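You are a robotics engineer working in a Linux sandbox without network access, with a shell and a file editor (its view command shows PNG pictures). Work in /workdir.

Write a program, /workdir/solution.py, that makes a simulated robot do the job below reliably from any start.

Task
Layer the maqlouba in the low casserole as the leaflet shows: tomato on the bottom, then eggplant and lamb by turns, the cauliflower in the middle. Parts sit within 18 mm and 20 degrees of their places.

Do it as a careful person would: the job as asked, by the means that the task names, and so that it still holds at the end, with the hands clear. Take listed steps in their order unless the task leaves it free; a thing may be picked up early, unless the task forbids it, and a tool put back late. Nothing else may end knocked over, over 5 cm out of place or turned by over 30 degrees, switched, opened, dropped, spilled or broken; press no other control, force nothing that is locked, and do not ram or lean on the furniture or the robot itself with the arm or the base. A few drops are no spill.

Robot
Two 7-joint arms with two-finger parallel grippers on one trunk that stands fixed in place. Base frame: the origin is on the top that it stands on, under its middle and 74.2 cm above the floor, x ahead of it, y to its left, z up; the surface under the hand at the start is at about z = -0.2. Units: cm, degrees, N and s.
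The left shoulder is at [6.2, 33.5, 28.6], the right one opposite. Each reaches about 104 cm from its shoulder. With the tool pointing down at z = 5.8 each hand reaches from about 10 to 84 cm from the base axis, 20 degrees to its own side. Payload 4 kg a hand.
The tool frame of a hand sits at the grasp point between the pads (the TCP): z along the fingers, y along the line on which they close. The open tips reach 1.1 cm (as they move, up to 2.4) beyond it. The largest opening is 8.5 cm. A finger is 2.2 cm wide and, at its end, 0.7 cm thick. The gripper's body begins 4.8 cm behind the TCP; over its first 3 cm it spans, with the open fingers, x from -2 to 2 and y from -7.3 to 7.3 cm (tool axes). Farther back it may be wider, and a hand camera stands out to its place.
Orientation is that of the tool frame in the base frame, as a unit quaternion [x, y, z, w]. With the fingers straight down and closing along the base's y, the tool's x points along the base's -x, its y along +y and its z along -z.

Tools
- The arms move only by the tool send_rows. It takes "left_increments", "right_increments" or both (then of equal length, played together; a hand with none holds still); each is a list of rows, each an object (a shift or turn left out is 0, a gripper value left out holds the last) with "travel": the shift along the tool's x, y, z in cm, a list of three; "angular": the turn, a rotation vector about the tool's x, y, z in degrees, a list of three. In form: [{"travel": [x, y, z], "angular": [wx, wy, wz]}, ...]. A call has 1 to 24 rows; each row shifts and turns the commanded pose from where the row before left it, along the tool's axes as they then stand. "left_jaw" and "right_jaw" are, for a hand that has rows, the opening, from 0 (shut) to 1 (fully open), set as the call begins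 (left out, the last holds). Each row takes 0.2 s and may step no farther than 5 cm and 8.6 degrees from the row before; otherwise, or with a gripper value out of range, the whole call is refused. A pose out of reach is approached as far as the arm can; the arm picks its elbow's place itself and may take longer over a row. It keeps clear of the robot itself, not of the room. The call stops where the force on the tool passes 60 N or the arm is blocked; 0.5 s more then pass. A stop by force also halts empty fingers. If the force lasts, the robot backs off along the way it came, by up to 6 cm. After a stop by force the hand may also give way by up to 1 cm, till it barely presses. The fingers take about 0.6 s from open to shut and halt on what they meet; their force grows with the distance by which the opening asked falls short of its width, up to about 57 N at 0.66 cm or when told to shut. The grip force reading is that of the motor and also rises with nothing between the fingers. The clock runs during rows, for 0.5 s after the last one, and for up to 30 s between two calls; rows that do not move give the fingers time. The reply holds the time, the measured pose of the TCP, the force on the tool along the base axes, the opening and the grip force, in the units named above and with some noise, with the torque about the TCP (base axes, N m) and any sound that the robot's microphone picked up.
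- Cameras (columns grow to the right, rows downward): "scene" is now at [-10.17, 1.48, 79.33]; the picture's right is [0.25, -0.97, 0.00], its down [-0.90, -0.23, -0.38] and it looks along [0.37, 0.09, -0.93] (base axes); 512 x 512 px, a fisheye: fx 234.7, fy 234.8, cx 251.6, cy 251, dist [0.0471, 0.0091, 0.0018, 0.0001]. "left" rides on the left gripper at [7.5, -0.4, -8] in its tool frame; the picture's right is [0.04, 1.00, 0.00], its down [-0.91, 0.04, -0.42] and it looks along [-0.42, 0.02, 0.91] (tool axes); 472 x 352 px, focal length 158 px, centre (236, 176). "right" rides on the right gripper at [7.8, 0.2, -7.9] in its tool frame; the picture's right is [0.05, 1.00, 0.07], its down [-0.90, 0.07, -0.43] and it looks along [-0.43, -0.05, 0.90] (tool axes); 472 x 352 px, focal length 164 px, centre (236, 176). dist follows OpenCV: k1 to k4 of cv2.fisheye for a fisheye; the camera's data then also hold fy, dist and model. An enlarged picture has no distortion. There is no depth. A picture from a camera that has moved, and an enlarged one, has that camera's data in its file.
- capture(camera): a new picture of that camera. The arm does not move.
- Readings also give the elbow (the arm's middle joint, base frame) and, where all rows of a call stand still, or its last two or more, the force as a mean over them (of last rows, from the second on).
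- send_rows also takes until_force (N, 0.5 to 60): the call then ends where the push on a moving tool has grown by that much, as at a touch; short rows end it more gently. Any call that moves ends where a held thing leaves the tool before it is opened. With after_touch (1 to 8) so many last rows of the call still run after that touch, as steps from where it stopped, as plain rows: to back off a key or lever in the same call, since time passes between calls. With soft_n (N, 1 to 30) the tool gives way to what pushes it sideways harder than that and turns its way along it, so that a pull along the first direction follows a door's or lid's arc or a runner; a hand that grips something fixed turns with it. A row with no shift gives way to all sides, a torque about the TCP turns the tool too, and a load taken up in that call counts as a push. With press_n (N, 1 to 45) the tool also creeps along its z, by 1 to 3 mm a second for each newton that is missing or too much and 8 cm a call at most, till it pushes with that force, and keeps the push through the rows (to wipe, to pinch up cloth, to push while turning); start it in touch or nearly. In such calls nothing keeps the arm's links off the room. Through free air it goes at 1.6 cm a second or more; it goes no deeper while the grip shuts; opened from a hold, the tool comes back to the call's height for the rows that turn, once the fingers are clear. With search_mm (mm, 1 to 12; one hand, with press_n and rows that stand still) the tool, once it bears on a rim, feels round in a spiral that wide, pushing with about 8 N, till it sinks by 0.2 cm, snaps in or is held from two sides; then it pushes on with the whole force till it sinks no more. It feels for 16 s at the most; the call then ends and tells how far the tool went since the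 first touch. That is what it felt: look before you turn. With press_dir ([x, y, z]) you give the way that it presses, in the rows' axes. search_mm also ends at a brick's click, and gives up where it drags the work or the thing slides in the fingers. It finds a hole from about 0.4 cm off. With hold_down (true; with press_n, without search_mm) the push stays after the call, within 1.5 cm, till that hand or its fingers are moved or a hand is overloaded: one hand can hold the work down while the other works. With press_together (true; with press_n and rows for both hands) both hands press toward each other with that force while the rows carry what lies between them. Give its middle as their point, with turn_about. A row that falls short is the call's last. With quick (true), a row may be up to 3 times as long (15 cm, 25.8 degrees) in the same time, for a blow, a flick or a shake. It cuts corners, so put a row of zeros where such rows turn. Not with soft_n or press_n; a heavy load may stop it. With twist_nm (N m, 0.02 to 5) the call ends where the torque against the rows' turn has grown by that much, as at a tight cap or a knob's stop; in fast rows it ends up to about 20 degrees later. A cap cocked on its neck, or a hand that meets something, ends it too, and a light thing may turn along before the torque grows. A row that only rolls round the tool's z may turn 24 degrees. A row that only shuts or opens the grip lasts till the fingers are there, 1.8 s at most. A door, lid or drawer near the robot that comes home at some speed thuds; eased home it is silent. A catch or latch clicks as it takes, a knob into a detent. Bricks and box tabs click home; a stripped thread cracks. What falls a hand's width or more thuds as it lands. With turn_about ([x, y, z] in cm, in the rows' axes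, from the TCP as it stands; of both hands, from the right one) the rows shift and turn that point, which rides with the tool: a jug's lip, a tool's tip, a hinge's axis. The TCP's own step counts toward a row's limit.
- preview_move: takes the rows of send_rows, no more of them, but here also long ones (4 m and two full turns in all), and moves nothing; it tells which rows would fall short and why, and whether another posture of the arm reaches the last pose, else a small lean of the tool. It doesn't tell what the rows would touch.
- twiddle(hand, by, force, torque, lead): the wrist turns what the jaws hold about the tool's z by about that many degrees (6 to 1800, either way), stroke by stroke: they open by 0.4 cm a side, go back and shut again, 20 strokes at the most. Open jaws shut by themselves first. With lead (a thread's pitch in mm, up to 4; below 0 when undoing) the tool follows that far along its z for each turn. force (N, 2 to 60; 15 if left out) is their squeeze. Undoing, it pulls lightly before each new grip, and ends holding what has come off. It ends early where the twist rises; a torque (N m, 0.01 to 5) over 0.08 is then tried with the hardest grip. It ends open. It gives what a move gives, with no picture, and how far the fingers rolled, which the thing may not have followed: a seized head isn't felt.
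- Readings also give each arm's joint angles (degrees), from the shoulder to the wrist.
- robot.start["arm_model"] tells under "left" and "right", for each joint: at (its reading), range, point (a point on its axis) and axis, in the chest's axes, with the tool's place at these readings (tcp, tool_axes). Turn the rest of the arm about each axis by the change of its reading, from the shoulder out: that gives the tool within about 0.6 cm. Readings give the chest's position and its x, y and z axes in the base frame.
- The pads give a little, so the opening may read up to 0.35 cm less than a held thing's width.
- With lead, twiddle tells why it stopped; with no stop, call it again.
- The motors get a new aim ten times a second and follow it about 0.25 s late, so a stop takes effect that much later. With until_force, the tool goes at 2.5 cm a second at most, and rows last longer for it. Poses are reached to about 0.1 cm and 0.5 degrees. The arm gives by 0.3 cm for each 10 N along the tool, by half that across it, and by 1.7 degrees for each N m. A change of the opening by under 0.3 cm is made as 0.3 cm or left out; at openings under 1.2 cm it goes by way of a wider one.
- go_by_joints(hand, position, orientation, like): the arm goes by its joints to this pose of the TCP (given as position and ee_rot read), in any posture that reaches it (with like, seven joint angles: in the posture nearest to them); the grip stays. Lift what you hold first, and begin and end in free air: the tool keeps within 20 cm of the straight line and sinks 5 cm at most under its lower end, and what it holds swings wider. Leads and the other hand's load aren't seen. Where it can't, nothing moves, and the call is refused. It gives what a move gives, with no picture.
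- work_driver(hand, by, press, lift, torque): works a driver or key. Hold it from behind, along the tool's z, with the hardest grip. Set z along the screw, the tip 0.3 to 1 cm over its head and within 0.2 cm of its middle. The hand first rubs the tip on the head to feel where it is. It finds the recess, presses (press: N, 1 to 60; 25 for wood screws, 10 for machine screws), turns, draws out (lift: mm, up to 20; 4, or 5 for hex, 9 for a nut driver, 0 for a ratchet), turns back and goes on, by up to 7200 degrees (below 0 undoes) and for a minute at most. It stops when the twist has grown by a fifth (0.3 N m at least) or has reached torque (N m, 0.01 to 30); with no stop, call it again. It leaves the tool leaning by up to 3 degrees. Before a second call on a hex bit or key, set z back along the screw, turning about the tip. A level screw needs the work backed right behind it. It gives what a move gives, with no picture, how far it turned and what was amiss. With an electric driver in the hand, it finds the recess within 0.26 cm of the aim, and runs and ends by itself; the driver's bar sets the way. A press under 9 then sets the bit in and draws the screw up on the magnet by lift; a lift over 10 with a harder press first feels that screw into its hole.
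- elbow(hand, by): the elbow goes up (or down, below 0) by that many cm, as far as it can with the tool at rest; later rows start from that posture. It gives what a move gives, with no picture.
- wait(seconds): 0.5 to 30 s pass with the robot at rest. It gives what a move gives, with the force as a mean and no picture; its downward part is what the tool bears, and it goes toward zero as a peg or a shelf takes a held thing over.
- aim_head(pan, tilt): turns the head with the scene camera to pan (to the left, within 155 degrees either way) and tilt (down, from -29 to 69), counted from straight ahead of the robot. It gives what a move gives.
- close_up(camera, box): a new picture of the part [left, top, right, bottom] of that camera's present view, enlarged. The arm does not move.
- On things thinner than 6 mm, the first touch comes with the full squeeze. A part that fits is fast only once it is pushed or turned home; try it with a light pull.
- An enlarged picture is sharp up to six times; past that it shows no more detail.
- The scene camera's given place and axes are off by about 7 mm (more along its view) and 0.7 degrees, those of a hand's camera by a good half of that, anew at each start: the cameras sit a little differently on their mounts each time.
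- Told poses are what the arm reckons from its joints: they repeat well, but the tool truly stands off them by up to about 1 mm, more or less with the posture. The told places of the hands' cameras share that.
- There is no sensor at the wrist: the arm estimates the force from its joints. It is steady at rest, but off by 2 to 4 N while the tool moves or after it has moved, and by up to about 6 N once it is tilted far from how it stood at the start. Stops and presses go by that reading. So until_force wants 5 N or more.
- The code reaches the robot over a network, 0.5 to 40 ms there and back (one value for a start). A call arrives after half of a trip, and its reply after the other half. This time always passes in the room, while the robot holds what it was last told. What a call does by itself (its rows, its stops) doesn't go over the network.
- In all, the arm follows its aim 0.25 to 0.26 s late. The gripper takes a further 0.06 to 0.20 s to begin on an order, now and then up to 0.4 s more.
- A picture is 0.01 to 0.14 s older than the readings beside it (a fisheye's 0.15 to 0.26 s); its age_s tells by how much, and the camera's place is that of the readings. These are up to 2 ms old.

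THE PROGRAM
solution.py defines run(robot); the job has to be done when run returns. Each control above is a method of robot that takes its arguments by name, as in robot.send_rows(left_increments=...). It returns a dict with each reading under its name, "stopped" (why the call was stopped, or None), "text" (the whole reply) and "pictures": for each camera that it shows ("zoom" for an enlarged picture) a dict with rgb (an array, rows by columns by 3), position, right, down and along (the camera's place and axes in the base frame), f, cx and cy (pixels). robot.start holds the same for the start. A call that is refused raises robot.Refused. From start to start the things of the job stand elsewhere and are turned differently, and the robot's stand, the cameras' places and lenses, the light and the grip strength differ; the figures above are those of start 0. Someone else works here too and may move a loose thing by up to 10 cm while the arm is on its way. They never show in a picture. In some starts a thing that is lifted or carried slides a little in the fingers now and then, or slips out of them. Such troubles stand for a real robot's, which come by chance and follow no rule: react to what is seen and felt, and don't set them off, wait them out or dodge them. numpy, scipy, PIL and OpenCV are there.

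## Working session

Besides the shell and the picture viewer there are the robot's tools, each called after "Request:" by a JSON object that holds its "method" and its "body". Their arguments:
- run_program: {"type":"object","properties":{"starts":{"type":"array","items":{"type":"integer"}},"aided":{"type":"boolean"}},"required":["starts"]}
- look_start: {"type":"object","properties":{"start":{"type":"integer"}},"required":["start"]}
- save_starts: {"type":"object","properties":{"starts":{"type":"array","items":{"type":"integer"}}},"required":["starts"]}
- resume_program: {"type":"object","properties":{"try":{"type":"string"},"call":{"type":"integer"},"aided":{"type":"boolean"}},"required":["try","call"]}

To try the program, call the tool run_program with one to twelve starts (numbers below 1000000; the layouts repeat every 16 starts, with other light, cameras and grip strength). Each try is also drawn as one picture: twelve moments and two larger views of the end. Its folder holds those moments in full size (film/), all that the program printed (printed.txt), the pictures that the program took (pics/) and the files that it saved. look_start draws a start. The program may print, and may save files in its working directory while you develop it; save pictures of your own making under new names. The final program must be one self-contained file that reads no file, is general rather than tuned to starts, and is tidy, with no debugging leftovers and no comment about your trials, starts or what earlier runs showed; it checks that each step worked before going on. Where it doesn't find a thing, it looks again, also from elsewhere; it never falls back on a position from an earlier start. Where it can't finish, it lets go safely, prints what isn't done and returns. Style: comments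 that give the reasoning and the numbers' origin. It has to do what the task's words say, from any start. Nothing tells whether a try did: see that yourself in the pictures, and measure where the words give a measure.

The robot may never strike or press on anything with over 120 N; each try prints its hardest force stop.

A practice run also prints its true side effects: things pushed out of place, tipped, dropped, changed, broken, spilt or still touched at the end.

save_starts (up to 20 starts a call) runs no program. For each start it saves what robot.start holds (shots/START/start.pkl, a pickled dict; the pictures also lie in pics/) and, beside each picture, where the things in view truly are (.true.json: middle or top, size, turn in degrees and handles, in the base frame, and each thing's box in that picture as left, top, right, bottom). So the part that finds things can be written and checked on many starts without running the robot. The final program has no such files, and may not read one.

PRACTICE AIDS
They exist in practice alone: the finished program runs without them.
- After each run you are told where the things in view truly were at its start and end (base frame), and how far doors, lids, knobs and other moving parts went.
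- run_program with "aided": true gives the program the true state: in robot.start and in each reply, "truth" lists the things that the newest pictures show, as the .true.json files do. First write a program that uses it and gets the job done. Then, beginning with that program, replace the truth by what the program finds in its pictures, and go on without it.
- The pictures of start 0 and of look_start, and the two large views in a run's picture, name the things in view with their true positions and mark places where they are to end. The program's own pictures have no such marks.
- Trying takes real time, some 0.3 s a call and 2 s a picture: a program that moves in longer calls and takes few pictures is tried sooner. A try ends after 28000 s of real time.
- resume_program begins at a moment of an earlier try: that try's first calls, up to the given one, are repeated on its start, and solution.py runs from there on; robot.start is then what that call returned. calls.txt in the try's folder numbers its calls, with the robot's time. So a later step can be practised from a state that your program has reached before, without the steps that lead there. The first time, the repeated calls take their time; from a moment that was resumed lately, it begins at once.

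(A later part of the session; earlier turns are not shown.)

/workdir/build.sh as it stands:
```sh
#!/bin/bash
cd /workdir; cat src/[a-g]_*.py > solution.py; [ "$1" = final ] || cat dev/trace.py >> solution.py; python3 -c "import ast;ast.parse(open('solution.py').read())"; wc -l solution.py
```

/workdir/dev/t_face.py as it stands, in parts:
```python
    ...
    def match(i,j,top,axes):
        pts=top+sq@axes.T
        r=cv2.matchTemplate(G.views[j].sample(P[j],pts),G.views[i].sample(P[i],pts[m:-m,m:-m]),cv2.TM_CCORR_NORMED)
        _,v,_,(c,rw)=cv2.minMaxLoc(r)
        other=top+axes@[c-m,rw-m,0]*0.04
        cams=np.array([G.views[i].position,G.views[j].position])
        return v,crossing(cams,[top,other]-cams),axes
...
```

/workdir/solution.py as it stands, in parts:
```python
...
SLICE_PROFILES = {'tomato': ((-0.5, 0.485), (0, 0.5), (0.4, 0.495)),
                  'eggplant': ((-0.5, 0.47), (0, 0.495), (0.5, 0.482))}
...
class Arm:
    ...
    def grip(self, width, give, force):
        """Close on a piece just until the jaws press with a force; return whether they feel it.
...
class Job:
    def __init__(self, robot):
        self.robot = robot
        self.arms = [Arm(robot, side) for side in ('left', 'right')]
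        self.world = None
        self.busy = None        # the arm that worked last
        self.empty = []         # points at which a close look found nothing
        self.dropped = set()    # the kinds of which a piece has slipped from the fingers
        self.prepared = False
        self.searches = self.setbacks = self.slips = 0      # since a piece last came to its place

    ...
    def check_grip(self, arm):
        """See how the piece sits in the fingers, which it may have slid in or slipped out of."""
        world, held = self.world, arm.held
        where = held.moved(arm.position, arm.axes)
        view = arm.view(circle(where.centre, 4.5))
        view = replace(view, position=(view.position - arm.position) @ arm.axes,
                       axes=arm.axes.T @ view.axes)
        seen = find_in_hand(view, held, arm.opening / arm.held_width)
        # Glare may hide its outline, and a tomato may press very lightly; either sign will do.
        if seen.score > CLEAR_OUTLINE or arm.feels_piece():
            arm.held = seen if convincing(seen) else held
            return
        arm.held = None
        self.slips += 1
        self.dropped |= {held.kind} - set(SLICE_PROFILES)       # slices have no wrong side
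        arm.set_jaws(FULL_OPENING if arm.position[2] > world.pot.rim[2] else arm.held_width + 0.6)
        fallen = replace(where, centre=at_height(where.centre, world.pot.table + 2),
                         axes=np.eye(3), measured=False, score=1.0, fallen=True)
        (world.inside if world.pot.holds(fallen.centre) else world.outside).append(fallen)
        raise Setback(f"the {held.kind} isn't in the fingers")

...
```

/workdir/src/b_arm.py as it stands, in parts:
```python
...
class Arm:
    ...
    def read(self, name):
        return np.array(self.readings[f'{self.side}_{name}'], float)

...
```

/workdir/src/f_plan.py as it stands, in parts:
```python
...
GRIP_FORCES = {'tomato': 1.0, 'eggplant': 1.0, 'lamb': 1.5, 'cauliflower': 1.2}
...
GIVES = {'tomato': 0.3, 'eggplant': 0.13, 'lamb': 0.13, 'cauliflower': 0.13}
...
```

```bash
cd /workdir && cat src/a_head.py src/b_arm.py
```

```text
"""Layer the maqlouba in the low casserole, in the order and pattern of the leaflet.

The head camera finds the casserole, the leaflet and the food. Each hand camera is then
calibrated on the casserole's rim. Piece by piece, a hand looks from two sides, fits the piece's
shape, picks the grasp with most room, grips softly, checks how the piece sits in the fingers
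and where the casserole stands, lays the piece down and looks whether it lies in its place.

Lengths are in cm, angles in degrees and forces in N, in the base frame unless stated otherwise.
"""
from contextlib import suppress
from dataclasses import dataclass, field, replace
from functools import lru_cache
from itertools import combinations, product
from operator import itemgetter

import cv2
import numpy as np
from scipy import ndimage
from scipy.optimize import least_squares
from scipy.spatial.transform import Rotation

# --------------------------------------------------------------------------------------------
# The things. Casserole and food share one scale, which is measured on the rim; these are their
# sizes at scale 1.
# --------------------------------------------------------------------------------------------
RIM_RADIUS = 12.75
RIM_WIDTH = 0.58
POT_HEIGHT = 8.43
POT_DEPTH = 8.05
HANDLE_REACH = 15.9        # from the casserole's axis
HANDLE_HALF_WIDTH = 4.2
SIZES = {'tomato': (5.51, 5.51, 1.23), 'eggplant': (5.93, 5.93, 1.54),
         'lamb': (4.88, 3.90, 3.19), 'cauliflower': (4.32, 4.32, 3.33)}
# A slice's side as (height, radius), in shares of its thickness and its diameter.
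SLICE_PROFILES = {'tomato': ((-0.5, 0.485), (0, 0.5), (0.4, 0.495)),
                  'eggplant': ((-0.5, 0.47), (0, 0.495), (0.5, 0.482))}
# The floret is a ball, cut flat below; its widest part lies a little under its middle.
FLORET_PROFILE = ((-0.5, 0.366), (-0.35, 0.442), (-0.15, 0.495), (0.05, 0.483), (0.25, 0.402),
                  (0.48, 0.15))
# A lamb chunk is the hull of balls at these points, fitted to its outlines from all sides. Its
# lumps tell which face it lies on.
LAMB_BALL_RADIUS = 0.64
LAMB_BALLS = ((-1.78, -0.62, -0.75), (-1.32, -1.08, -1.07), (-1.56, -1.03, 0.66),
              (-1.70, 0.95, -1.06), (-1.76, 0.71, -1.02), (-1.54, 1.26, 0.53), (-1.17, 1.15, 0.98),
              (1.57, -0.97, -0.20), (1.19, -1.15, -1.02), (1.32, -1.17, 0.67), (0.78, -1.15, 0.83),
              (1.80, 0.94, -0.43), (1.29, 1.28, -1.01), (1.30, 1.07, 0.97))
# The turns that put it on each of its six faces, the right one first.
LAMB_RESTS = ((0, 0, 0), (-80, 0, 0), (90, 0, 0), (180, 0, 0), (0, 90, 0), (0, -90, 0))
BOARD_THICKNESS = 1.25
LEAFLET_WIDTH, LEAFLET_LENGTH = 42.0, 29.7      # an A3 sheet
LEAFLET_LEAN, LEAFLET_DEPTH = 27.0, 19.3        # it leans back on a stand of this depth

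# The leaflet's steps 2 to 6: the kind, its distance from the middle as a share of the rim's
# radius, and its bearings from the far handle, as measured in the drawing "from above". There a
# lamb chunk only just bridges two tomatoes, so these are drawn 2.5 degrees (0.3 cm) toward it.
STEPS = (('tomato', 0.0, (0,)),
         ('tomato', 0.546, (32.5, 87.5, 152.5, 207.5, 272.5, 327.5)),
         ('eggplant', 0.513, (0, 120, 240)),
         ('lamb', 0.476, (60, 180, 300)),
         ('cauliflower', 0.0, (0,)))

UP = np.array([0.0, 0.0, 1.0])
CLOSING = np.array([0.0, 1.0, 0.0])             # the line of the jaws, in the tool frame
FINGERS_DOWN = np.diag([1.0, -1.0, -1.0])       # tool axes with the camera toward +x


class Setback(Exception):
    """A step didn't work; the job can go on after another look."""


class NoPath(Setback):
    """A pose can't be reached from here; the arm hasn't moved."""


# --------------------------------------------------------------------------------------------
# Geometry
# --------------------------------------------------------------------------------------------
def norm(v):
    return np.linalg.norm(v, axis=-1)


def unit(v):
    return v / (norm(v)[..., None] + 1e-12)


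def dot(a, b):
    return np.sum(a * b, axis=-1)


def wrap(angle, period=360.0):
    return (angle + period / 2) % period - period / 2


def heading(angle):
    """Level unit vectors with the given bearings."""
    angle = np.radians(angle)
    return np.stack([np.cos(angle), np.sin(angle), np.zeros_like(angle)], axis=-1)


def bearing(v):
    return np.degrees(np.arctan2(v[..., 1], v[..., 0]))


def angle_between(a, b):
    return np.degrees(np.arctan2(norm(np.cross(a, b)), dot(a, b)))


def angle_about(axis, a, b):
    """The signed angle from a to b, both at right angles to the axis."""
    return np.degrees(np.arctan2(dot(axis, np.cross(a, b)), dot(a, b)))


def turn(vector):
    """Rotation matrices from rotation vectors."""
    vector = np.array(vector, float)
    matrices = Rotation.from_rotvec(vector.reshape(-1, 3), degrees=True).as_matrix()
    return matrices.reshape(vector.shape + (3,))


def turn_vector(matrix):
    return Rotation.from_matrix(matrix).as_rotvec(degrees=True)


def turn_about(axis, angle):
    return turn(np.asarray(angle, float)[..., None] * axis)


def swing(a, b):
    """The shortest rotation vector that takes direction a to direction b."""
    return unit(np.cross(a, b)) * angle_between(a, b)[..., None]


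def grid(*ranges):
    """Every combination of the given values, as one flat array for each range."""
    return [values.ravel() for values in np.meshgrid(*ranges, indexing='ij')]


def around(span, step):
    return np.arange(-round(span / step), round(span / step) + 1) * step


def tilts(span, step):
    """Rotations about level axes."""
    return turn(np.column_stack(grid(around(span, step), around(span, step), 0)))


def circle(centre, radius, count=36):
    return (np.asarray(centre)[..., None, :]
            + np.asarray(radius)[..., None, None] * heading(np.linspace(0, 360, count + 1)))


def polyline(corners, count):
    return np.concatenate([np.linspace(a, b, count, endpoint=False)
                           for a, b in zip(corners, corners[1:])] + [corners[-1:]])


def crossing(starts, directions):
    """The point nearest to some lines."""
    across = np.array([np.eye(3) - np.outer(each, each) for each in unit(directions)])
    return np.linalg.solve(across.sum(axis=0), np.einsum('nij,nj->i', across, starts))


def level_distance(a, b):
    return norm((a - b)[..., :2])


def at_height(point, height):
    return point * [1, 1, 0] + np.asarray(height)[..., None] * UP


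@dataclass
class View:
    """A picture with its camera; the columns of `axes` are right, down and along."""
    rgb: np.ndarray
    position: np.ndarray
    axes: np.ndarray
    focal: float
    centre: np.ndarray
    fisheye: np.ndarray = None

    @classmethod
    def of(cls, picture):
        axes = np.column_stack([picture[name] for name in ('right', 'down', 'along')])
        return cls(np.asarray(picture['rgb']), np.array(picture['position'], float), axes,
                   picture['f'], np.array([picture['cx'], picture['cy']]) - 0.5,
                   picture['dist'] if picture.get('model') == 'fisheye' else None)

    def corrected(self, error):
        """The same view with the camera shifted (error[:3]) and turned (error[3:]) in its axes."""
        return replace(self, position=self.position + self.axes @ error[:3],
                       axes=self.axes @ turn(error[3:]))

    def project(self, points):
        local = (points - self.position) @ self.axes
        if self.fisheye is None:
            return self.centre + self.focal * local[..., :2] / np.maximum(local[..., 2:], 0.1)
        angle = np.arctan2(norm(local[..., :2]), local[..., 2])
        angle = angle * np.polyval([*self.fisheye[::-1], 1.0], angle ** 2)
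        return self.centre + self.focal * unit(local[..., :2]) * angle[..., None]

    def on_level(self, pixels, height):
        """Where the rays through pixels of an undistorted picture meet a level plane."""
        rays = (pixels - self.centre) / self.focal @ self.axes[:, :2].T + self.axes[:, 2]
        return self.position + rays * (height - self.position[2]) / rays[..., 2:]

    def shows(self, points):
        pixels = self.project(points)
        return np.all((pixels >= 1) & (pixels <= np.array(self.rgb.shape[1::-1]) - 2), axis=-1)

    def sample(self, image, points):
        """The image's values where a two-dimensional array of points appears."""
        return cv2.remap(image, self.project(points).astype(np.float32), None, cv2.INTER_LINEAR,
                         borderMode=cv2.BORDER_REPLICATE)

    def box_round(self, points):
        size = np.array(self.rgb.shape[1::-1])
        pixels = self.project(points)
        low = np.clip(pixels.min(axis=0), 0, size - 40)
        high = np.clip(pixels.max(axis=0), low + 40, size)
        return [int(value) for value in (*low, *high)]


# --------------------------------------------------------------------------------------------
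# The arms
# --------------------------------------------------------------------------------------------
FULL_OPENING = 8.5
PAD_HALF_WIDTH = 1.1
TOUCH_FORCE = 6.0       # just over the 2 to 4 N by which the force estimate errs in motion
IDLE_FORCE = 0.4        # empty jaws at rest read up to 0.3 N


def tip_reach(opening):
    """How far the fingertips stand beyond the TCP: they swing on 5.7 cm links, from 1.1 cm when
    open to 2.4 cm when shut."""
    return np.sqrt(5.7 ** 2 - (opening / 2 - 0.6) ** 2) - 3.28


class Arm:
    """One arm with its gripper and camera. A pose is a position and a matrix of tool axes."""

    def __init__(self, robot, side):
        self.robot, self.side = robot, side
        start = robot.start
        model = start['arm_model'][side]
        joints = np.array(model['point']) + start['chest position']
        self.shoulder = np.array([*joints[0, :2], joints[1, 2]])
        self.upper_arm = norm(joints[3] - joints[1])
        self.forearm = norm(joints[5] - joints[3])
        self.hand = norm(np.array(model['tcp']) - model['point'][5])
        # The arms are mirror images: joints 1, 3, 5 and 7 count in opposite senses.
        self.sense = np.sign(model['axis'][0][2])
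        self.readings = start
        self.position, self.axes = self.measured_pose()     # the commanded pose
        # The camera in the tool frame, and the error of that mounting once it is known.
        view = View.of(start['pictures'][side])
        self.mount = replace(view, position=(view.position - self.position) @ self.axes,
                             axes=self.axes.T @ view.axes)
        self.camera_error = np.zeros(6)
        self.held = None        # the piece between the fingers, in the tool frame
        self.held_width = 0.0
        self.caught = False     # whether the wrist or forearm has met something

    def read(self, name):
        return np.array(self.readings[f'{self.side}_{name}'], float)

    @property
    def opening(self):
        return float(self.read('gripper_width'))

    @property
    def grip_force(self):
        return float(self.read('finger_force'))

    def measured_pose(self):
        return self.read('position'), Rotation.from_quat(self.read('ee_rot')).as_matrix()

    def posture(self, position, axes):
        """Wrist, elbow and the angles of joints 5 to 7 with the elbow straight above the line
        from shoulder to wrist, which is near what the arm picks itself."""
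        along = axes[..., 2]
        wrist = position - self.hand * along
        span = norm(wrist - self.shoulder)[..., None]
        toward = (wrist - self.shoulder) / span
        hinge = unit(np.cross(UP, toward))
        ahead = (self.upper_arm ** 2 + span ** 2 - self.forearm ** 2) / (2 * span)
        rise = np.sqrt(np.maximum(self.upper_arm ** 2 - ahead ** 2, 0))
        elbow = self.shoulder + ahead * toward + rise * np.cross(toward, hinge)
        forearm = unit(wrist - elbow)
        wrist_hinge = unit(np.cross(forearm, along))
        return (wrist, elbow, angle_about(forearm, hinge, wrist_hinge),
                angle_between(forearm, along), angle_about(along, -axes[..., 1], wrist_hinge))

    def extremes(self, position, axes):
        """The hand's outermost points: the TCP, the camera and the wrist."""
        return position + np.array([0 * UP, self.mount.position, -self.hand * UP]) @ axes.T

    def to_polar(self, position, axes, roll_near=None):
        """A pose as the wrist's distance and bearing from the shoulder's axis, the TCP's height,
        and the tool's lean (two numbers) and roll as seen along that bearing. Straight lines in
        these numbers go round the arm's own foot and keep joint 7 away from its stop."""
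        offset = position - self.hand * axes[:, 2] - self.shoulder
        local = turn_about(UP, -bearing(offset)) @ axes
        lean = swing(-UP, local[:, 2])
        if roll_near is None:
            roll_near = self.posture(position, axes)[4]
        roll = roll_near + wrap(bearing(turn(-lean) @ local[:, 0]) - roll_near)
        return np.array([norm(offset[:2]), bearing(offset), position[2], *lean[:2], roll])

    def from_polar(self, polar):
        distance, direction, height, lean_x, lean_y, roll = np.moveaxis(polar, -1, 0)
        lean = turn(np.stack([lean_x, lean_y, np.zeros_like(roll)], axis=-1))
        axes = turn_about(UP, direction) @ lean @ turn_about(UP, roll) @ FINGERS_DOWN
        position = (self.shoulder + distance[..., None] * heading(direction)
                    + self.hand * axes[..., 2])
        position[..., 2] = height
        return position, axes

    def polar(self):
        return self.to_polar(self.position, self.axes, self.sense * self.read('joint angles')[6])

    def rows(self, poses):
        position, axes = self.position, self.axes
        rows = []
        for next_position, next_axes in poses:
            rows.append({'travel': ((next_position - position) @ axes).tolist(),
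                         'angular': turn_vector(axes.T @ next_axes).tolist()})
            position, axes = next_position, next_axes
        return rows

    def follow(self, poses, opening=None, **options):
        """Go through the poses, one a row; return why the arm stopped early, or None."""
        if opening is not None:
            options[f'{self.side}_jaw'] = float(np.clip(opening / FULL_OPENING, 0, 1))
        for first in range(0, len(poses), 24):
            part = poses[first:first + 24]
            self.readings = self.robot.send_rows(
                **{f'{self.side}_increments': self.rows(part)}, **options)
            position, axes = self.measured_pose()
            stopped = self.readings['stopped']
            if not stopped and norm(position - part[-1][0]) > 1.0:
                stopped = 'the arm fell short'
            self.position, self.axes = (position, axes) if stopped else part[-1]
            if stopped:
                self.caught |= 'blocked' in stopped
                return stopped
        return None

    def line(self, position, axes=None, step=2.0):
        """Poses along a straight line from the commanded pose, at most `step` and 6 degrees
        apart."""
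        shift = position - self.position
        twist = np.zeros(3) if axes is None else turn_vector(self.axes.T @ axes)
        count = int(max(norm(shift) / step, norm(twist) / 6.0)) + 1
        return [(self.position + share * shift, self.axes @ turn(share * twist))
                for share in np.arange(1, count + 1) / count]

    def curve(self, corners, step=3.0):
        """Poses through corners in polar form, at most `step` and 7 degrees apart. The first and
        last rows are short, so that a held piece isn't jerked and pictures after it are sharp."""
        dense = np.concatenate([np.linspace(a, b, 60) for a, b in zip(corners, corners[1:])])
        position, axes = self.from_polar(dense)
        twist = norm(turn_vector(np.swapaxes(axes[:-1], 1, 2) @ axes[1:]))
        rows = np.cumsum([0, *np.maximum(norm(np.diff(position, axis=0)) / step, twist / 7.0)])
        lengths = np.array([0.3, 0.6, *[1.0] * max(int(rows[-1]), 0), 0.6, 0.3, 0.1, 0.0])
        marks = np.cumsum(lengths) / lengths.sum() * rows[-1]
        polar = np.column_stack([np.interp(marks, rows, column) for column in dense.T])
        return list(zip(*self.from_polar(polar)))

    def go(self, poses, opening=None, **options):
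        """Go through the poses. If something is in the way, go back by a few of them."""
        way = [(self.position, self.axes), *poses]
        stopped = self.follow(poses, opening, **options)
        if stopped and 'left the tool' not in stopped:
            here = self.extremes(self.position, self.axes)
            nearest = np.argmin([norm(self.extremes(*pose) - here).sum() for pose in way])
            self.follow(self.line(*way[max(nearest - 2, 0)]), until_force=2 * TOUCH_FORCE)
        if stopped:
            raise Setback(stopped)

    def go_to(self, position):
        if norm(position - self.position) > 0.01:
            self.go(self.line(position))

    def feel_way_to(self, position):
        """Go slowly until something is touched; return how far is left to go. Rows of 0.2 cm
        let the force overshoot by only a few newtons. The force estimate can fake a touch, so
        only one that comes again at the same spot counts."""
        left = np.inf
        while self.follow(self.line(position, step=0.2), until_force=TOUCH_FORCE):
            before, left = left, norm(position - self.position)
            if left < 0.3 or left > before - 0.5 or self.caught:
                return left
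        return 0.0

    def set_jaws(self, opening):
        self.follow([(self.position, self.axes)], opening)

    def squeeze(self, opening):
        """Close the jaws to an opening and return their force at rest. They make no move under
        0.3 cm, so they take a run-up."""
        self.set_jaws(opening + 0.6)
        self.set_jaws(opening)
        for _ in range(4):
            width, force = self.opening, self.grip_force
            self.readings = self.robot.wait(seconds=0.5)
            if abs(self.opening - width) < 0.06 and abs(self.grip_force - force) < 1.5:
                break
        return (force + self.grip_force) / 2

    def grip(self, width, give, force):
        """Close on a piece just until the jaws press with a force; return whether they feel it.
        Jaws that are held up a millimetre short may drive on with full force, which crushes food;
        so the steps are well under the piece's give, and shortest after the first touch."""
        self.set_jaws(width)        # this centres it
        opening = width - 0.6 * give
        while (felt := self.squeeze(opening)) < force and opening > width - 1.1:
            opening -= give * (0.25 if felt > IDLE_FORCE else 0.4)
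        return felt > IDLE_FORCE

    def feels_piece(self):
        """Whether the jaws press on something; a faint force is read several times."""
        forces = [self.grip_force]
        while len(forces) < 6 and np.mean(forces) < 2 * IDLE_FORCE:
            self.readings = self.robot.wait(seconds=0.5)
            forces.append(self.grip_force)
        return np.mean(forces) > 0.7 * IDLE_FORCE

    def raise_elbow(self):
        """The elbow drifts sideways over many moves; poses are planned with it on top."""
        if norm(self.read('elbow') - self.posture(self.position, self.axes)[1]) > 8:
            self.readings = self.robot.elbow(hand=self.side, by=20)

    def unwind(self):
        """Turn joint 3 to its middle and joint 1 against it. This leaves the hand where it is if
        the upper arm stands upright."""
        angles = self.read('joint angles')
        angles[[0, 2]] -= angles[2]
        self.readings = self.robot.go_by_joints(
            hand=self.side, position=self.position.tolist(), like=angles.tolist(),
            orientation=Rotation.from_matrix(self.axes).as_quat().tolist())
        self.position, self.axes = self.measured_pose()

    def told_view(self, points=None):
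        """A picture, enlarged on the points if any are given, with the camera as it is told."""
        if points is None:
            return View.of(self.robot.capture(camera=self.side)['pictures'][self.side])
        box = self.mount.box_round((points - self.position) @ self.axes)
        return View.of(self.robot.close_up(camera=self.side, box=box)['pictures']['zoom'])

    def view(self, points=None):
        return self.told_view(points).corrected(self.camera_error)
```

```bash
cd /workdir && awk '/^5[5-9][0-9]s|^[6-9][0-9][0-9]s|^1[01][0-9][0-9]s/' runs/049_start144/log.txt | head -5; grep -n "" runs/049_start144/log.txt | sed -n '1,5p'; grep -n "lamb\|caul\|grip" runs/049_start144/log.txt | tail -90 | cut -c1-220
```

```text
597s inspect left lamb [29.22 34.15  1.36] 2 -> lamb [29.21 34.12  1.35] t0 s0.57 ledge err [ 0.01  0.02 -0.05] T0
644s inspect left lamb [24.48 17.9   1.89] 2 -> lamb [24.53 17.52  2.8 ] t0 s0.58 ledge err [ 0.03 -0.08  0.2 ] T0
713s inspect left lamb [24.53 17.52  1.89] 4 -> lamb [24.51 17.55  2.72] t0 s0.52 ledge err [ 0.01 -0.05  0.12] T0
793s inspect left lamb [24.51 17.54  1.89] 4 -> lamb [24.44 17.63  2.72] t0 s0.53 ledge err [-0.06  0.03  0.12] T0
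892s inspect left lamb [18.78 15.38  2.73] 4 -> lamb [18.8  15.33  2.71] t0 s0.58 err [-0.   -0.07  0.11] T0
1:stock Leaflet(foot=array([52.3 , -2.88, -0.52]), backward=np.int64(4)) [-38.28  40.33] t(21,-42)75 t(42,-30)74 t(20,-28)73 e(16,30)73 t(29,-28)72 t(42,-42)70 t(10,2)70 t(59,-29)67 e(35,24)66 e(44,34)52 t(29,36)48 l(19,17)43 c(42,17)43 l(25,20)42 l(16,74)25 l(48,-0)23 l(19,-9)23 l(1,-4)21 e(20,22)21 l(19,-0)21
2:  touched, left 2.07 [-1.3 -0.7 -0.2]
3:calibrate left Pot(rim=array([34.51, -5.53,  8.34]), scale=np.float64(0.9988625583885447), far_handle=np.float64(3.0)) [ 0.15  0.09 -0.52  0.26 -0.29  0.  ]
4:  touched, left 1.47 [-0.5 -0.6  2.1]
5:calibrate right Pot(rim=array([34.48, -5.46,  8.29]), scale=np.float64(0.9969535414755277), far_handle=np.float64(3.0)) [ 0.02 -0.06  0.22  0.39 -0.08  0.06]
57:359s inspect left toma [28.29 33.76  1.89] 2 -> lamb [29.22 34.15  1.36] t0 s0.58 ledge err [ 0.02  0.05 -0.04] T0
113:597s inspect left lamb [29.22 34.15  1.36] 2 -> lamb [29.21 34.12  1.35] t0 s0.57 ledge err [ 0.01  0.02 -0.05] T0
118:  hand d[-0.1   0.02 -0.01] r[-0.  0.  0.] lamb [29.14 34.18 12.24] t0 s0.54 ledge err [-0.06 -0.02  0.04] T0 w-0.10 F2.4
120:  hand d[ 0.05  0.07 -0.02] r[-0.  0. -1.] lamb [37.11 -0.43 12.25] t0 s0.47 ledge err [ 0.01 -0.13  0.05] T0 w-0.10 F3.7
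122:  hand d[ 0.2  -0.02 -0.12] r[ 1. -0. -1.] lamb [37.3  -0.42  5.15] t1 s0.49 ledge err [ 0.2  -0.12  0.05] T0 w-0.10 F2.5
123:  review 2 t0.2/72 t0.2/47 t0.2/51 t0.2/53 t0.2/47 t0.2/24 t0.3/25 e0.3/73 e0.2/64 e0.3/62 l0.3/51  | lamb [37.14 -0.31  3.31] t0 s0.51 ledge err [-0.06 -0.11  0.21] T0
124:644s inspect left lamb [24.48 17.9   1.89] 2 -> lamb [24.53 17.52  2.8 ] t0 s0.58 ledge err [ 0.03 -0.08  0.2 ] T0
133:  hand d[-0.04  0.05 -0.05] r[ 0. -1. -1.] lamb [24.53 17.47 11.36] t1 s0.22 ledge err [ 0.03 -0.13  8.76] T0 w-0.13 F0.1
135:Trying again: the lamb isn't in the fingers.
136:713s inspect left lamb [24.53 17.52  1.89] 4 -> lamb [24.51 17.55  2.72] t0 s0.52 ledge err [ 0.01 -0.05  0.12] T0
144:  hand d[-0.03 -0.08 -0.11] r[-0. -1. -1.] lamb [24.47 17.61 11.41] t1 s0.22 ledge err [-0.03  0.01  8.81] T0 w-0.13 F0.0
146:Trying again: the lamb isn't in the fingers.
147:793s inspect left lamb [24.51 17.54  1.89] 4 -> lamb [24.44 17.63  2.72] t0 s0.53 ledge err [-0.06  0.03  0.12] T0
158:  hand d[ 0.03 -0.12  0.01] r[ 1.  1. -1.] lamb [24.39 17.73 11.29] t2 s0.44 ledge err [-0.01 -0.07 -0.01] T0 w-0.10 F3.1
160:  hand d[-0.02  0.02 -0.01] r[ 1.  0. -0.] lamb [ 37.77 -10.56  11.31] t1 s0.50 ledge err [0.07 0.04 0.11] T2 w-0.10 F3.3
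162:  hand d[-0.01 -0.06 -0.02] r[ 0.  1. -1.] lamb [ 37.74 -10.49   5.11] t1 s0.46 ledge err [-0.06  0.01  0.11] T2 w-0.10 F3.1
163:  review 2 t0.2/74 t0.2/48 t0.1/53 t0.2/27 t0.2/25 t0.2/32 t0.3/27 e0.3/70 e0.2/61 e0.3/61 l0.3/46 l0.2/51  | lamb [ 37.95 -10.61   3.17] t0 s0.51 ledge err [ 0.15 -0.11  0.07] T0
164:892s inspect left lamb [18.78 15.38  2.73] 4 -> lamb [18.8  15.33  2.71] t0 s0.58 err [-0.   -0.07  0.11] T0
169:  hand d[-0.07 -0.05  0.03] r[-0.  1.  1.] lamb [18.73 15.39 12.19] t1 s0.44 err [ 0.03 -0.11  0.09] T0 w-0.10 F2.4
171:  hand d[ 0.07  0.18 -0.08] r[-1.  1. -1.] lamb [28.56 -5.87 12.25] t1 s0.53 err [-0.04 -0.17  0.05] T1 w-0.10 F1.9
173:  hand d[-0.01 -0.05 -0.05] r[ 1.  2. -1.] lamb [28.79 -5.77  5.14] t2 s0.42 err [-0.01 -0.17  0.14] T2 w-0.10 F1.9
174:  review 2 t0.2/71 t0.2/26 t0.1/29 t0.2/28 t0.2/32 t0.2/25 t0.3/26 e0.3/67 e0.2/64 e0.3/61 l0.3/54 l0.2/32 l0.5/44  | lamb [28.89 -5.71  3.19] t0 s0.44 err [-0.01 -0.01  0.09] T0
175:943s inspect left caul [41.58 15.31  1.89] 2 -> caul [41.76 14.83  2.77] t0 s0.50 ledge err [-0.04  0.03  0.07] T0
180:  hand d[-0.11  0.03  0.  ] r[-0. -0. -0.] caul [41.71 14.93 12.78] t0 s0.28 ledge err [-0.09  0.13 10.08] T0 w-0.13 F0.0
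182:Trying again: the cauliflower isn't in the fingers.
183:988s inspect left caul [41.76 14.83  1.89] 4 -> caul [41.74 14.81  2.83] t0 s0.50 ledge err [-0.06  0.01  0.13] T0
191:  hand d[-0.15  0.08 -0.  ] r[-0. -0. -0.] caul [41.64 14.95 12.78] t0 s0.27 ledge err [-0.06  0.15 10.08] T0 w-0.16 F0.0
193:Trying again: the cauliflower isn't in the fingers.
194:1047s inspect left caul [41.74 14.81  1.89] 4 -> caul [41.7  14.74  2.81] t0 s0.51 ledge err [ 0.   -0.06  0.11] T0
202:  hand d[-0.17  0.1   0.  ] r[-0. -0. -0.] caul [41.58 14.89 12.78] t0 s0.26 ledge err [-0.02  0.09 10.08] T0 w-0.16 F0.1
204:Trying again: the cauliflower isn't in the fingers.
205:1115s inspect left caul [41.7  14.74  1.89] 4 -> caul [41.54 14.75  2.79] t0 s0.50 ledge err [-0.06 -0.05  0.09] T0
213:  hand d[0.   0.09 0.  ] r[ 0. -0.  0.] caul [41.45 14.73 12.78] t0 s0.40 ledge err [-0.05  0.03  0.08] T0 w-0.10 F2.8
215:  hand d[0.14 0.12 0.  ] r[-0.  0. -0.] caul [34.31 -5.51 12.78] t0 s0.35 ledge err [ 0.01 -0.01  0.08] T0 w-0.10 F2.2
217:  hand d[-0.02  0.11 -0.  ] r[-0. -0. -0.] caul [34.4  -5.39  5.16] t0 s0.59 ledge err [-0.1   0.11  0.06] T0 w-0.10 F2.5
218:  review 2 t0.2/54 t0.2/24 t0.1/34 t0.2/27 t0.2/26 t0.2/27 t0.3/27 e0.3/67 e0.2/67 e0.3/64 l0.3/54 l0.2/39 l0.4/43 c0.1/67  | caul [34.5  -5.42  3.23] t0 s0.67 ledge err [-0.   -0.02  0.03] T0
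```

```bash
cd /workdir && sed -n '113,218p' runs/049_start144/log.txt | cut -c1-160; grep -n "GRIP_FORCES\|GIVES" -B3 -A2 src/f_plan.py src/g_job.py | head -50
```

```text
597s inspect left lamb [29.22 34.15  1.36] 2 -> lamb [29.21 34.12  1.35] t0 s0.57 ledge err [ 0.01  0.02 -0.05] T0
  grasp c0.56 w3.9 o5.7 lean15 dir-137 held[0.   0.   1.65] j[ 22.  25. -16.]
  near [-0.02  0.02 -0.  ] s0.53
  jaws 3.81 -> 3.84 F1.3 [ 1.5  1.4 -0.8]
  jaws 3.78 -> 3.81 F2.3 [ 1.2  1.9 -0.8]
  hand d[-0.1   0.02 -0.01] r[-0.  0.  0.] lamb [29.14 34.18 12.24] t0 s0.54 ledge err [-0.06 -0.02  0.04] T0 w-0.10 F2.4
  release c1.63 [37.56 -0.56  4.64] lean15 j[-5. 60. 14.]
  hand d[ 0.05  0.07 -0.02] r[-0.  0. -1.] lamb [37.11 -0.43 12.25] t0 s0.47 ledge err [ 0.01 -0.13  0.05] T0 w-0.10 F3.7
  release c1.07 [37.55 -0.48  4.63] lean15 j[-5. 60. 14.]
  hand d[ 0.2  -0.02 -0.12] r[ 1. -0. -1.] lamb [37.3  -0.42  5.15] t1 s0.49 ledge err [ 0.2  -0.12  0.05] T0 w-0.10 F2.5
  review 2 t0.2/72 t0.2/47 t0.2/51 t0.2/53 t0.2/47 t0.2/24 t0.3/25 e0.3/73 e0.2/64 e0.3/62 l0.3/51  | lamb [37.14 -0.31  3.31] t0 s0.51 ledge err [-0.06 -0.11  
644s inspect left lamb [24.48 17.9   1.89] 2 -> lamb [24.53 17.52  2.8 ] t0 s0.58 ledge err [ 0.03 -0.08  0.2 ] T0
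  grasp c1.80 w3.9 o5.7 lean15 dir-58 held[ 0.16 -0.    2.54] j[-29.  26.  28.]
  near [ 0.04  0.09 -0.  ] s0.50
  jaws 3.81 -> 3.84 F0.1 [-0.7  1.4  0.6]
  jaws 3.76 -> 3.72 F0.1 [-0.6  1.4  0.3]
  jaws 3.71 -> 3.75 F0.0 [-0.6  1.3  0.4]
  jaws 3.65 -> 3.63 F0.3 [-0.6  1.1  0.6]
  jaws 3.60 -> 3.63 F0.0 [-0.5  1.2  0.3]
  jaws 3.55 -> 3.60 F2.6 [-0.6  1.2  0.2]
  hand d[-0.04  0.05 -0.05] r[ 0. -1. -1.] lamb [24.53 17.47 11.36] t1 s0.22 ledge err [ 0.03 -0.13  8.76] T0 w-0.13 F0.1
   in  lay_down left 83
Trying again: the lamb isn't in the fingers.
713s inspect left lamb [24.53 17.52  1.89] 4 -> lamb [24.51 17.55  2.72] t0 s0.52 ledge err [ 0.01 -0.05  0.12] T0
  grasp c1.87 w3.9 o5.7 lean15 dir-56 held[0.16 0.   2.54] j[-30.  26.  28.]
  near [-0.    0.05 -0.  ] s0.51
  jaws 3.81 -> 3.81 F0.1 [-2.   0.8 -0.7]
  jaws 3.76 -> 3.81 F0.0 [-2.   0.6 -0.7]
  jaws 3.71 -> 3.69 F0.0 [-2.1  0.7 -0.7]
  jaws 3.65 -> 3.69 F0.6 [-2.1  0.8 -0.5]
  jaws 3.62 -> 3.63 F2.7 [-2.5  0.7 -0.3]
  hand d[-0.03 -0.08 -0.11] r[-0. -1. -1.] lamb [24.47 17.61 11.41] t1 s0.22 ledge err [-0.03  0.01  8.81] T0 w-0.13 F0.0
   in  lay_down left 87
Trying again: the lamb isn't in the fingers.
793s inspect left lamb [24.51 17.54  1.89] 4 -> lamb [24.44 17.63  2.72] t0 s0.53 ledge err [-0.06  0.03  0.12] T0
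  grasp c1.95 w3.9 o5.7 lean15 dir-54 held[0.16 0.   2.54] j[-31.  25.  29.]
  near [ 0.04  0.01 -0.  ] s0.50
  jaws 3.81 -> 3.84 F0.1 [-0.7  1.7 -3.2]
  jaws 3.76 -> 3.75 F0.5 [-0.7  1.9 -3.1]
  jaws 3.73 -> 3.75 F0.0 [-0.7  1.9 -3.2]
  jaws 3.67 -> 3.63 F0.0 [-0.7  1.9 -3.2]
  jaws 3.62 -> 3.69 F0.1 [-0.7  1.9 -3.1]
  jaws 3.57 -> 3.60 F1.0 [-1.   1.9 -2.9]
  jaws 3.54 -> 3.60 F0.7 [-0.9  1.9 -3.2]
  jaws 3.50 -> 3.51 F3.6 [-0.8  1.9 -3.1]
  hand d[ 0.03 -0.12  0.01] r[ 1.  1. -1.] lamb [24.39 17.73 11.29] t2 s0.44 ledge err [-0.01 -0.07 -0.01] T0 w-0.10 F3.1
  release c0.92 [ 38.27 -10.31   5.58] lean16 j[-21.  52.  63.]
  hand d[-0.02  0.02 -0.01] r[ 1.  0. -0.] lamb [ 37.77 -10.56  11.31] t1 s0.50 ledge err [0.07 0.04 0.11] T2 w-0.10 F3.3
  release c0.28 [ 38.26 -10.24   5.57] lean17 j[-21.  51.  62.]
  hand d[-0.01 -0.06 -0.02] r[ 0.  1. -1.] lamb [ 37.74 -10.49   5.11] t1 s0.46 ledge err [-0.06  0.01  0.11] T2 w-0.10 F3.1
  review 2 t0.2/74 t0.2/48 t0.1/53 t0.2/27 t0.2/25 t0.2/32 t0.3/27 e0.3/70 e0.2/61 e0.3/61 l0.3/46 l0.2/51  | lamb [ 37.95 -10.61   3.17] t0 s0.51 ledge err [ 0
892s inspect left lamb [18.78 15.38  2.73] 4 -> lamb [18.8  15.33  2.71] t0 s0.58 err [-0.   -0.07  0.11] T0
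  grasp c0.44 w3.9 o5.7 lean15 dir-100 held[0.   0.   1.65] j[-18.  27.  15.]
  near [-0.04  0.06 -0.  ] s0.49
  jaws 3.81 -> 3.84 F0.4 [-0.1  0.5 -0.6]
  jaws 3.76 -> 3.81 F2.5 [-0.1  0.4 -0.6]
  hand d[-0.07 -0.05  0.03] r[-0.  1.  1.] lamb [18.73 15.39 12.19] t1 s0.44 err [ 0.03 -0.11  0.09] T0 w-0.10 F2.4
  release c1.79 [28.72 -6.29  4.68] lean16 j[  7.  59. -18.]
  hand d[ 0.07  0.18 -0.08] r[-1.  1. -1.] lamb [28.56 -5.87 12.25] t1 s0.53 err [-0.04 -0.17  0.05] T1 w-0.10 F1.9
  release c1.04 [28.86 -6.2   4.62] lean16 j[  9.  59. -17.]
  hand d[-0.01 -0.05 -0.05] r[ 1.  2. -1.] lamb [28.79 -5.77  5.14] t2 s0.42 err [-0.01 -0.17  0.14] T2 w-0.10 F1.9
  review 2 t0.2/71 t0.2/26 t0.1/29 t0.2/28 t0.2/32 t0.2/25 t0.3/26 e0.3/67 e0.2/64 e0.3/61 l0.3/54 l0.2/32 l0.5/44  | lamb [28.89 -5.71  3.19] t0 s0.44 err [-0.
943s inspect left caul [41.58 15.31  1.89] 2 -> caul [41.76 14.83  2.77] t0 s0.50 ledge err [-0.04  0.03  0.07] T0
  grasp c0.00 w4.3 o6.1 lean0 dir-170 held[-0.    0.    1.02] j[  0.  29. -53.]
  near [-0.01 -0.03 -0.  ] s0.57
  jaws 4.23 -> 4.23 F0.2 [-3.7  0.3  0.4]
  jaws 4.18 -> 4.20 F1.5 [-3.9  0.3  0.3]
  hand d[-0.11  0.03  0.  ] r[-0. -0. -0.] caul [41.71 14.93 12.78] t0 s0.28 ledge err [-0.09  0.13 10.08] T0 w-0.13 F0.0
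   in  lay_down left 105
Trying again: the cauliflower isn't in the fingers.
988s inspect left caul [41.76 14.83  1.89] 4 -> caul [41.74 14.81  2.83] t0 s0.50 ledge err [-0.06  0.01  0.13] T0
  grasp c0.00 w4.3 o6.1 lean0 dir-170 held[-0.   -0.    1.02] j[  0.  29. -53.]
  near [-0.02 -0.02 -0.  ] s0.58
  jaws 4.23 -> 4.29 F0.1 [-1.5  1.8 -0.2]
  jaws 4.20 -> 4.23 F0.7 [-1.6  1.8  0. ]
  jaws 4.16 -> 4.20 F0.3 [-1.2  2.   0.4]
  jaws 4.11 -> 4.17 F1.4 [0.4 1.8 1.5]
  jaws 4.08 -> 4.17 F1.7 [-0.1  1.7  1. ]
  hand d[-0.15  0.08 -0.  ] r[-0. -0. -0.] caul [41.64 14.95 12.78] t0 s0.27 ledge err [-0.06  0.15 10.08] T0 w-0.16 F0.0
   in  lay_down left 109
Trying again: the cauliflower isn't in the fingers.
1047s inspect left caul [41.74 14.81  1.89] 4 -> caul [41.7  14.74  2.81] t0 s0.51 ledge err [ 0.   -0.06  0.11] T0
  grasp c0.00 w4.3 o6.1 lean0 dir-170 held[-0.    0.    1.02] j[  0.  29. -53.]
  near [-0.05  0.02  0.  ] s0.59
  jaws 4.23 -> 4.23 F0.0 [ 1.2  1.1 -0.5]
  jaws 4.18 -> 4.23 F0.2 [ 1.2  1.1 -0.4]
  jaws 4.12 -> 4.17 F1.6 [ 1.2  1.1 -0.2]
  jaws 4.09 -> 4.17 F0.8 [ 1.4  1.2 -0.2]
  jaws 4.06 -> 4.11 F2.6 [1.6 1.  0.5]
  hand d[-0.17  0.1   0.  ] r[-0. -0. -0.] caul [41.58 14.89 12.78] t0 s0.26 ledge err [-0.02  0.09 10.08] T0 w-0.16 F0.1
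   in  lay_down left 113
Trying again: the cauliflower isn't in the fingers.
1115s inspect left caul [41.7  14.74  1.89] 4 -> caul [41.54 14.75  2.79] t0 s0.50 ledge err [-0.06 -0.05  0.09] T0
  grasp c0.00 w4.3 o6.1 lean0 dir-170 held[-0.   -0.    1.02] j[  0.  28. -53.]
  near [-0.01  0.02  0.  ] s0.59
  jaws 4.23 -> 4.23 F0.2 [ 0.8  0.1 -0.3]
  jaws 4.18 -> 4.20 F0.2 [ 0.8  0.1 -0.3]
  jaws 4.12 -> 4.17 F1.0 [ 0.8  0.1 -0.2]
  jaws 4.09 -> 4.17 F1.0 [ 0.7  0.  -0.1]
  jaws 4.06 -> 4.08 F2.5 [0.6 0.1 0.1]
  hand d[0.   0.09 0.  ] r[ 0. -0.  0.] caul [41.45 14.73 12.78] t0 s0.40 ledge err [-0.05  0.03  0.08] T0 w-0.10 F2.8
  release c0.91 [34.56 -5.51  4.17] lean0 j[ -0.  39. -69.]
  hand d[0.14 0.12 0.  ] r[-0.  0. -0.] caul [34.31 -5.51 12.78] t0 s0.35 ledge err [ 0.01 -0.01  0.08] T0 w-0.10 F2.2
  release c0.51 [34.73 -5.46  4.17] lean0 j[  0.  39. -69.]
  hand d[-0.02  0.11 -0.  ] r[-0. -0. -0.] caul [34.4  -5.39  5.16] t0 s0.59 ledge err [-0.1   0.11  0.06] T0 w-0.10 F2.5
  review 2 t0.2/54 t0.2/24 t0.1/34 t0.2/27 t0.2/26 t0.2/27 t0.3/27 e0.3/67 e0.2/67 e0.3/64 l0.3/54 l0.2/39 l0.4/43 c0.1/67  | caul [34.5  -5.42  3.23] t0 s0.67 
src/f_plan.py-2-# Planning: what is to be moved next, how to grip it and how to lay it down
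src/f_plan.py-3-# --------------------------------------------------------------------------------------------
src/f_plan.py-4-# About three times each kind's weight, and far under the 7 N that dent soft food.
src/f_plan.py:5:GRIP_FORCES = {'tomato': 1.0, 'eggplant': 1.0, 'lamb': 1.5, 'cauliflower': 1.2}
src/f_plan.py-6-# How far each kind yields to the jaws under one to two newtons.
src/f_plan.py:7:GIVES = {'tomato': 0.3, 'eggplant': 0.13, 'lamb': 0.13, 'cauliflower': 0.13}
src/f_plan.py-8-LIFT = 4.0          # the last stretch to a piece, and the first away with it
src/f_plan.py-9-DETOUR = 5.0        # the cost of putting a piece down outside to grip it anew
--
src/g_job.py-295-                raise Setback(f'the hand met something beside the {piece.kind}')
src/g_job.py-296-            # A slice may slip once by chance; more slips, or a heavier piece's, mean slick pads.
src/g_job.py-297-            firmer = 0.4 * (np.clip(self.slips - 1, 0, 2) + (piece.kind in self.dropped))
src/g_job.py:298:            if not arm.grip(grasp.width, GIVES[piece.kind], GRIP_FORCES[piece.kind] + firmer):
src/g_job.py-299-                raise Setback(f"the fingers don't feel the {piece.kind}")
src/g_job.py-300-        except Setback:
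```

```bash
cd /workdir && cat dev/sum.py; ls runs/049_start144; ls dev; ls *.md *.txt 2>/dev/null
```

```text
import sys,glob,re,numpy as np
def vec(s): return np.array([float(x) for x in s.split()])
for d in sorted(glob.glob(f'/workdir/runs/{int(sys.argv[1]):03d}_start'+(sys.argv[2] if len(sys.argv)>2 else '*'))):
    L=open(d+'/log.txt').read().split('\n'); print('==',d.split('/')[-1]); t=''; out=[]; last=''; ez=[]
    for l in L:
        l=l.replace(' ledge',''); m=re.search(r'err \[(.*?)\] T(\d+)',l); bad=False
        if m:
            e=vec(m[1]); bad=np.linalg.norm(e)>.5 or abs(int(re.findall(r' t(\d+) s',l)[-1])-int(m[2]))>9
        if 'inspect' in l:
            t=l.split()[0]
            if m: ez.append(e[2])
            if bad or 'None' in l: out.append(l)
        elif l.startswith('  review'):
            last=l
            if '!' in l or 'MISS' in l or bad: out.append(t+' review '+l.split()[1]+' '+' '.join(w for w in l.split() if '!' in w or 'MISS' in w)+(l.split('|')[1] if bad else ''))
        elif l.startswith('  hand'):
            if bad or np.linalg.norm(vec(re.search(r'd\[(.*?)\]',l)[1]))>.6 or float(l.split('F')[-1])<.25: out.append(t+l)
        elif l.startswith('  jaws'):
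            if float(re.search(r'F([\d.]+)',l)[1])>5: out.append(t+l)
        elif l.startswith(('  grasp','  release')):
            if 'None' in l or float(re.search(r' c([\d.]+)',l)[1])>3.5: out.append(t+l)
        elif l.startswith(('  near','stock','calibrate','  locate_pot False')) or (l.startswith('  touched') and not t): pass
        elif 'STOP' in l and 'held thing' in l:
            if 'in row 1 ' in l or 'in row' not in l: out.append(t+' SPIKE? '+l[l.index('['):])
        elif l.startswith('  touched') and float(l.split()[2])<.3: pass
        elif l.startswith('cpu'): out.append(l[l.index('}')+1:])
        elif l: out.append(t+' '+l.replace('Trying again: ','~').replace('; the commanded pose is now the measured one',''))
    for l in out[:int(sys.argv[3]) if len(sys.argv)>3 else 22]: print(re.sub(r' +',' ',l)[:170])
    print(len(out),'lines; ez',np.round([min(ez),max(ez)],2) if ez else '',last.split('|')[0])
calls.txt
film
film.png
log.txt
pics
printed.txt
rec.pkl
solution.py
base.py
cal.pkl
col.npy
col.py
col2.pkl
col2.py
collect1.py
collect2.py
collect3.py
dropsim.py
ed.py
flo.pkl
flo9.pkl
grips.py
hand.py
kind.pkl
lamb.npy
lamb.pkl
lambstat.py
lambstat2.py
layouts.json
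layouts.py
leaf.py
load.py
mont.py
prep.py
sill.pkl
spot1.py
sum.py
t_144.py
t_cal.py
t_cov.py
t_drop.py
t_face.py
t_fit.py
t_flo.py
t_flo10.py
t_flo2.py
t_flo3.py
t_flo4.py
t_flo5.py
t_flo6.py
t_flo7.py
t_flo8.py
t_flo9.py
t_hand.py
t_hand2.py
t_ident.py
t_jaw.py
t_kind.py
t_lamb.py
t_loose.py
t_near.py
t_ov.py
t_pot.py
t_prof.py
t_shape.py
t_sill.py
t_sill2.py
t_sill3.py
t_stats.py
t_stock.py
t_swing.py
t_swing2.py
t_swing3.py
t_tune.py
t_wall.py
tl.sh
trace.py
why.py
worlds.pkl
worlds.py
x_base.py
x_drop.py
x_dropjob.py
x_grip.py
x_grip2.py
x_grip3.py
x_grip4.py
x_grip5.py
x_jaw.py
```

```bash
cd /workdir && python - <<'E'
import glob,re,collections
rows=collections.defaultdict(list)
for f in sorted(glob.glob('runs/0[34]*_start*/log.txt')):
    L=open(f).read().split('\n')
    seq=[];w=None
    for i,l in enumerate(L):
        m=re.match(r'\s+grasp c\S+ w(\S+)',l)
        if m: seq=[];w=float(m.group(1))
        m=re.match(r'\s+jaws (\S+) -> (\S+) F(\S+)',l)
        if m: seq.append(tuple(map(float,m.groups())))
        m=re.match(r'\s+hand d.*\] (toma|eggp|lamb|caul) .* F(\S+)',l)
        if m and seq:
            lost=any("isn't in the fingers" in x for x in L[i+1:i+3])
            rows[m.group(1)].append((max(s[2] for s in seq),seq[-1][2],float(m.group(2)),lost,f.split('/')[1]))
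            seq=[]
import numpy as np
for k,v in rows.items():
    a=np.array([x[:4] for x in v],float)
    print(k,len(v),'maxF pct',np.percentile(a[:,0],[50,90,99,100]).round(1),'lost',a[:,3].sum())
    print('   big',[(x[0],x[4]) for x in v if x[0]>5])
    c=collections.Counter(int(x[4].split('start')[1])%16 for x in v if x[3]); n=collections.Counter(int(x[4].split('start')[1])%16 for x in v)
    print('   lost by layout',{l:f'{c[l]}/{n[l]}' for l in sorted(c)})
E
```

```text
toma 552 maxF pct [1.3 2.2 3.6 5.6] lost 14.0
   big [(5.6, '043_start103')]
   lost by layout {0: '1/78', 4: '1/29', 7: '5/56', 11: '1/22', 12: '3/57', 13: '2/53', 15: '1/43'}
eggp 232 maxF pct [1.7 2.6 3.8 4. ] lost 0.0
   big []
   lost by layout {}
lamb 279 maxF pct [ 2.1  2.8  4.1 12.6] lost 34.0
   big [(8.3, '042_start101'), (12.6, '042_start106')]
   lost by layout {0: '19/64', 3: '1/10', 7: '3/39', 9: '1/13', 15: '10/31'}
caul 104 maxF pct [1.8 2.7 3.9 7.6] lost 8.0
   big [(7.6, '039_start6')]
   lost by layout {0: '5/27', 7: '2/11', 15: '1/10'}
```

```bash
cd /workdir && python - <<'E'
import sys; sys.path.insert(0,'dev'); from ed import *
sub('g', """        self.dropped = set()    # the kinds of which a piece has slipped from the fingers
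""", """        self.dropped = []       # the kind of each lamb or floret that slipped from the fingers
""")
sub('g', """            firmer = 0.4 * (np.clip(self.slips - 1, 0, 2) + (piece.kind in self.dropped))
            if not arm.grip(grasp.width, GIVES[piece.kind], GRIP_FORCES[piece.kind] + firmer):
""", """            slips = self.slips - 1 if piece.kind in SLICE_PROFILES else len(self.dropped)
            force = min(GRIP_FORCES[piece.kind] + 0.4 * max(slips, 0), FIRMEST_GRIP)
            if not arm.grip(grasp.width, GIVES[piece.kind], force):
""")
sub('g', """        self.dropped |= {held.kind} - set(SLICE_PROFILES)       # slices have no wrong side
""", """        if held.kind not in SLICE_PROFILES:
            self.dropped.append(held.kind)
""")
sub('f', """'cauliflower': 1.2}
""", """'cauliflower': 1.2}
FIRMEST_GRIP = 4.0      # for slick pads; the jaws' last step may add up to 3 N to it
""")
E
./build.sh && sed -i 's/else len(self.dropped)$/else len(self.dropped) + 9/' solution.py && grep -n "len(self.dropped)" solution.py; sed -n 1,14p src/f_plan.py
```

```text
2142 solution.py
1878:            slips = self.slips - 1 if piece.kind in SLICE_PROFILES else len(self.dropped) + 9
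# --------------------------------------------------------------------------------------------
# Planning: what is to be moved next, how to grip it and how to lay it down
# --------------------------------------------------------------------------------------------
# About three times each kind's weight, and far under the 7 N that dent soft food.
GRIP_FORCES = {'tomato': 1.0, 'eggplant': 1.0, 'lamb': 1.5, 'cauliflower': 1.2}
FIRMEST_GRIP = 4.0      # for slick pads; the jaws' last step may add up to 3 N to it
# How far each kind yields to the jaws under one to two newtons.
GIVES = {'tomato': 0.3, 'eggplant': 0.13, 'lamb': 0.13, 'cauliflower': 0.13}
LIFT = 4.0          # the last stretch to a piece, and the first away with it
DETOUR = 5.0        # the cost of putting a piece down outside to grip it anew


@dataclass
class Grasp:
```

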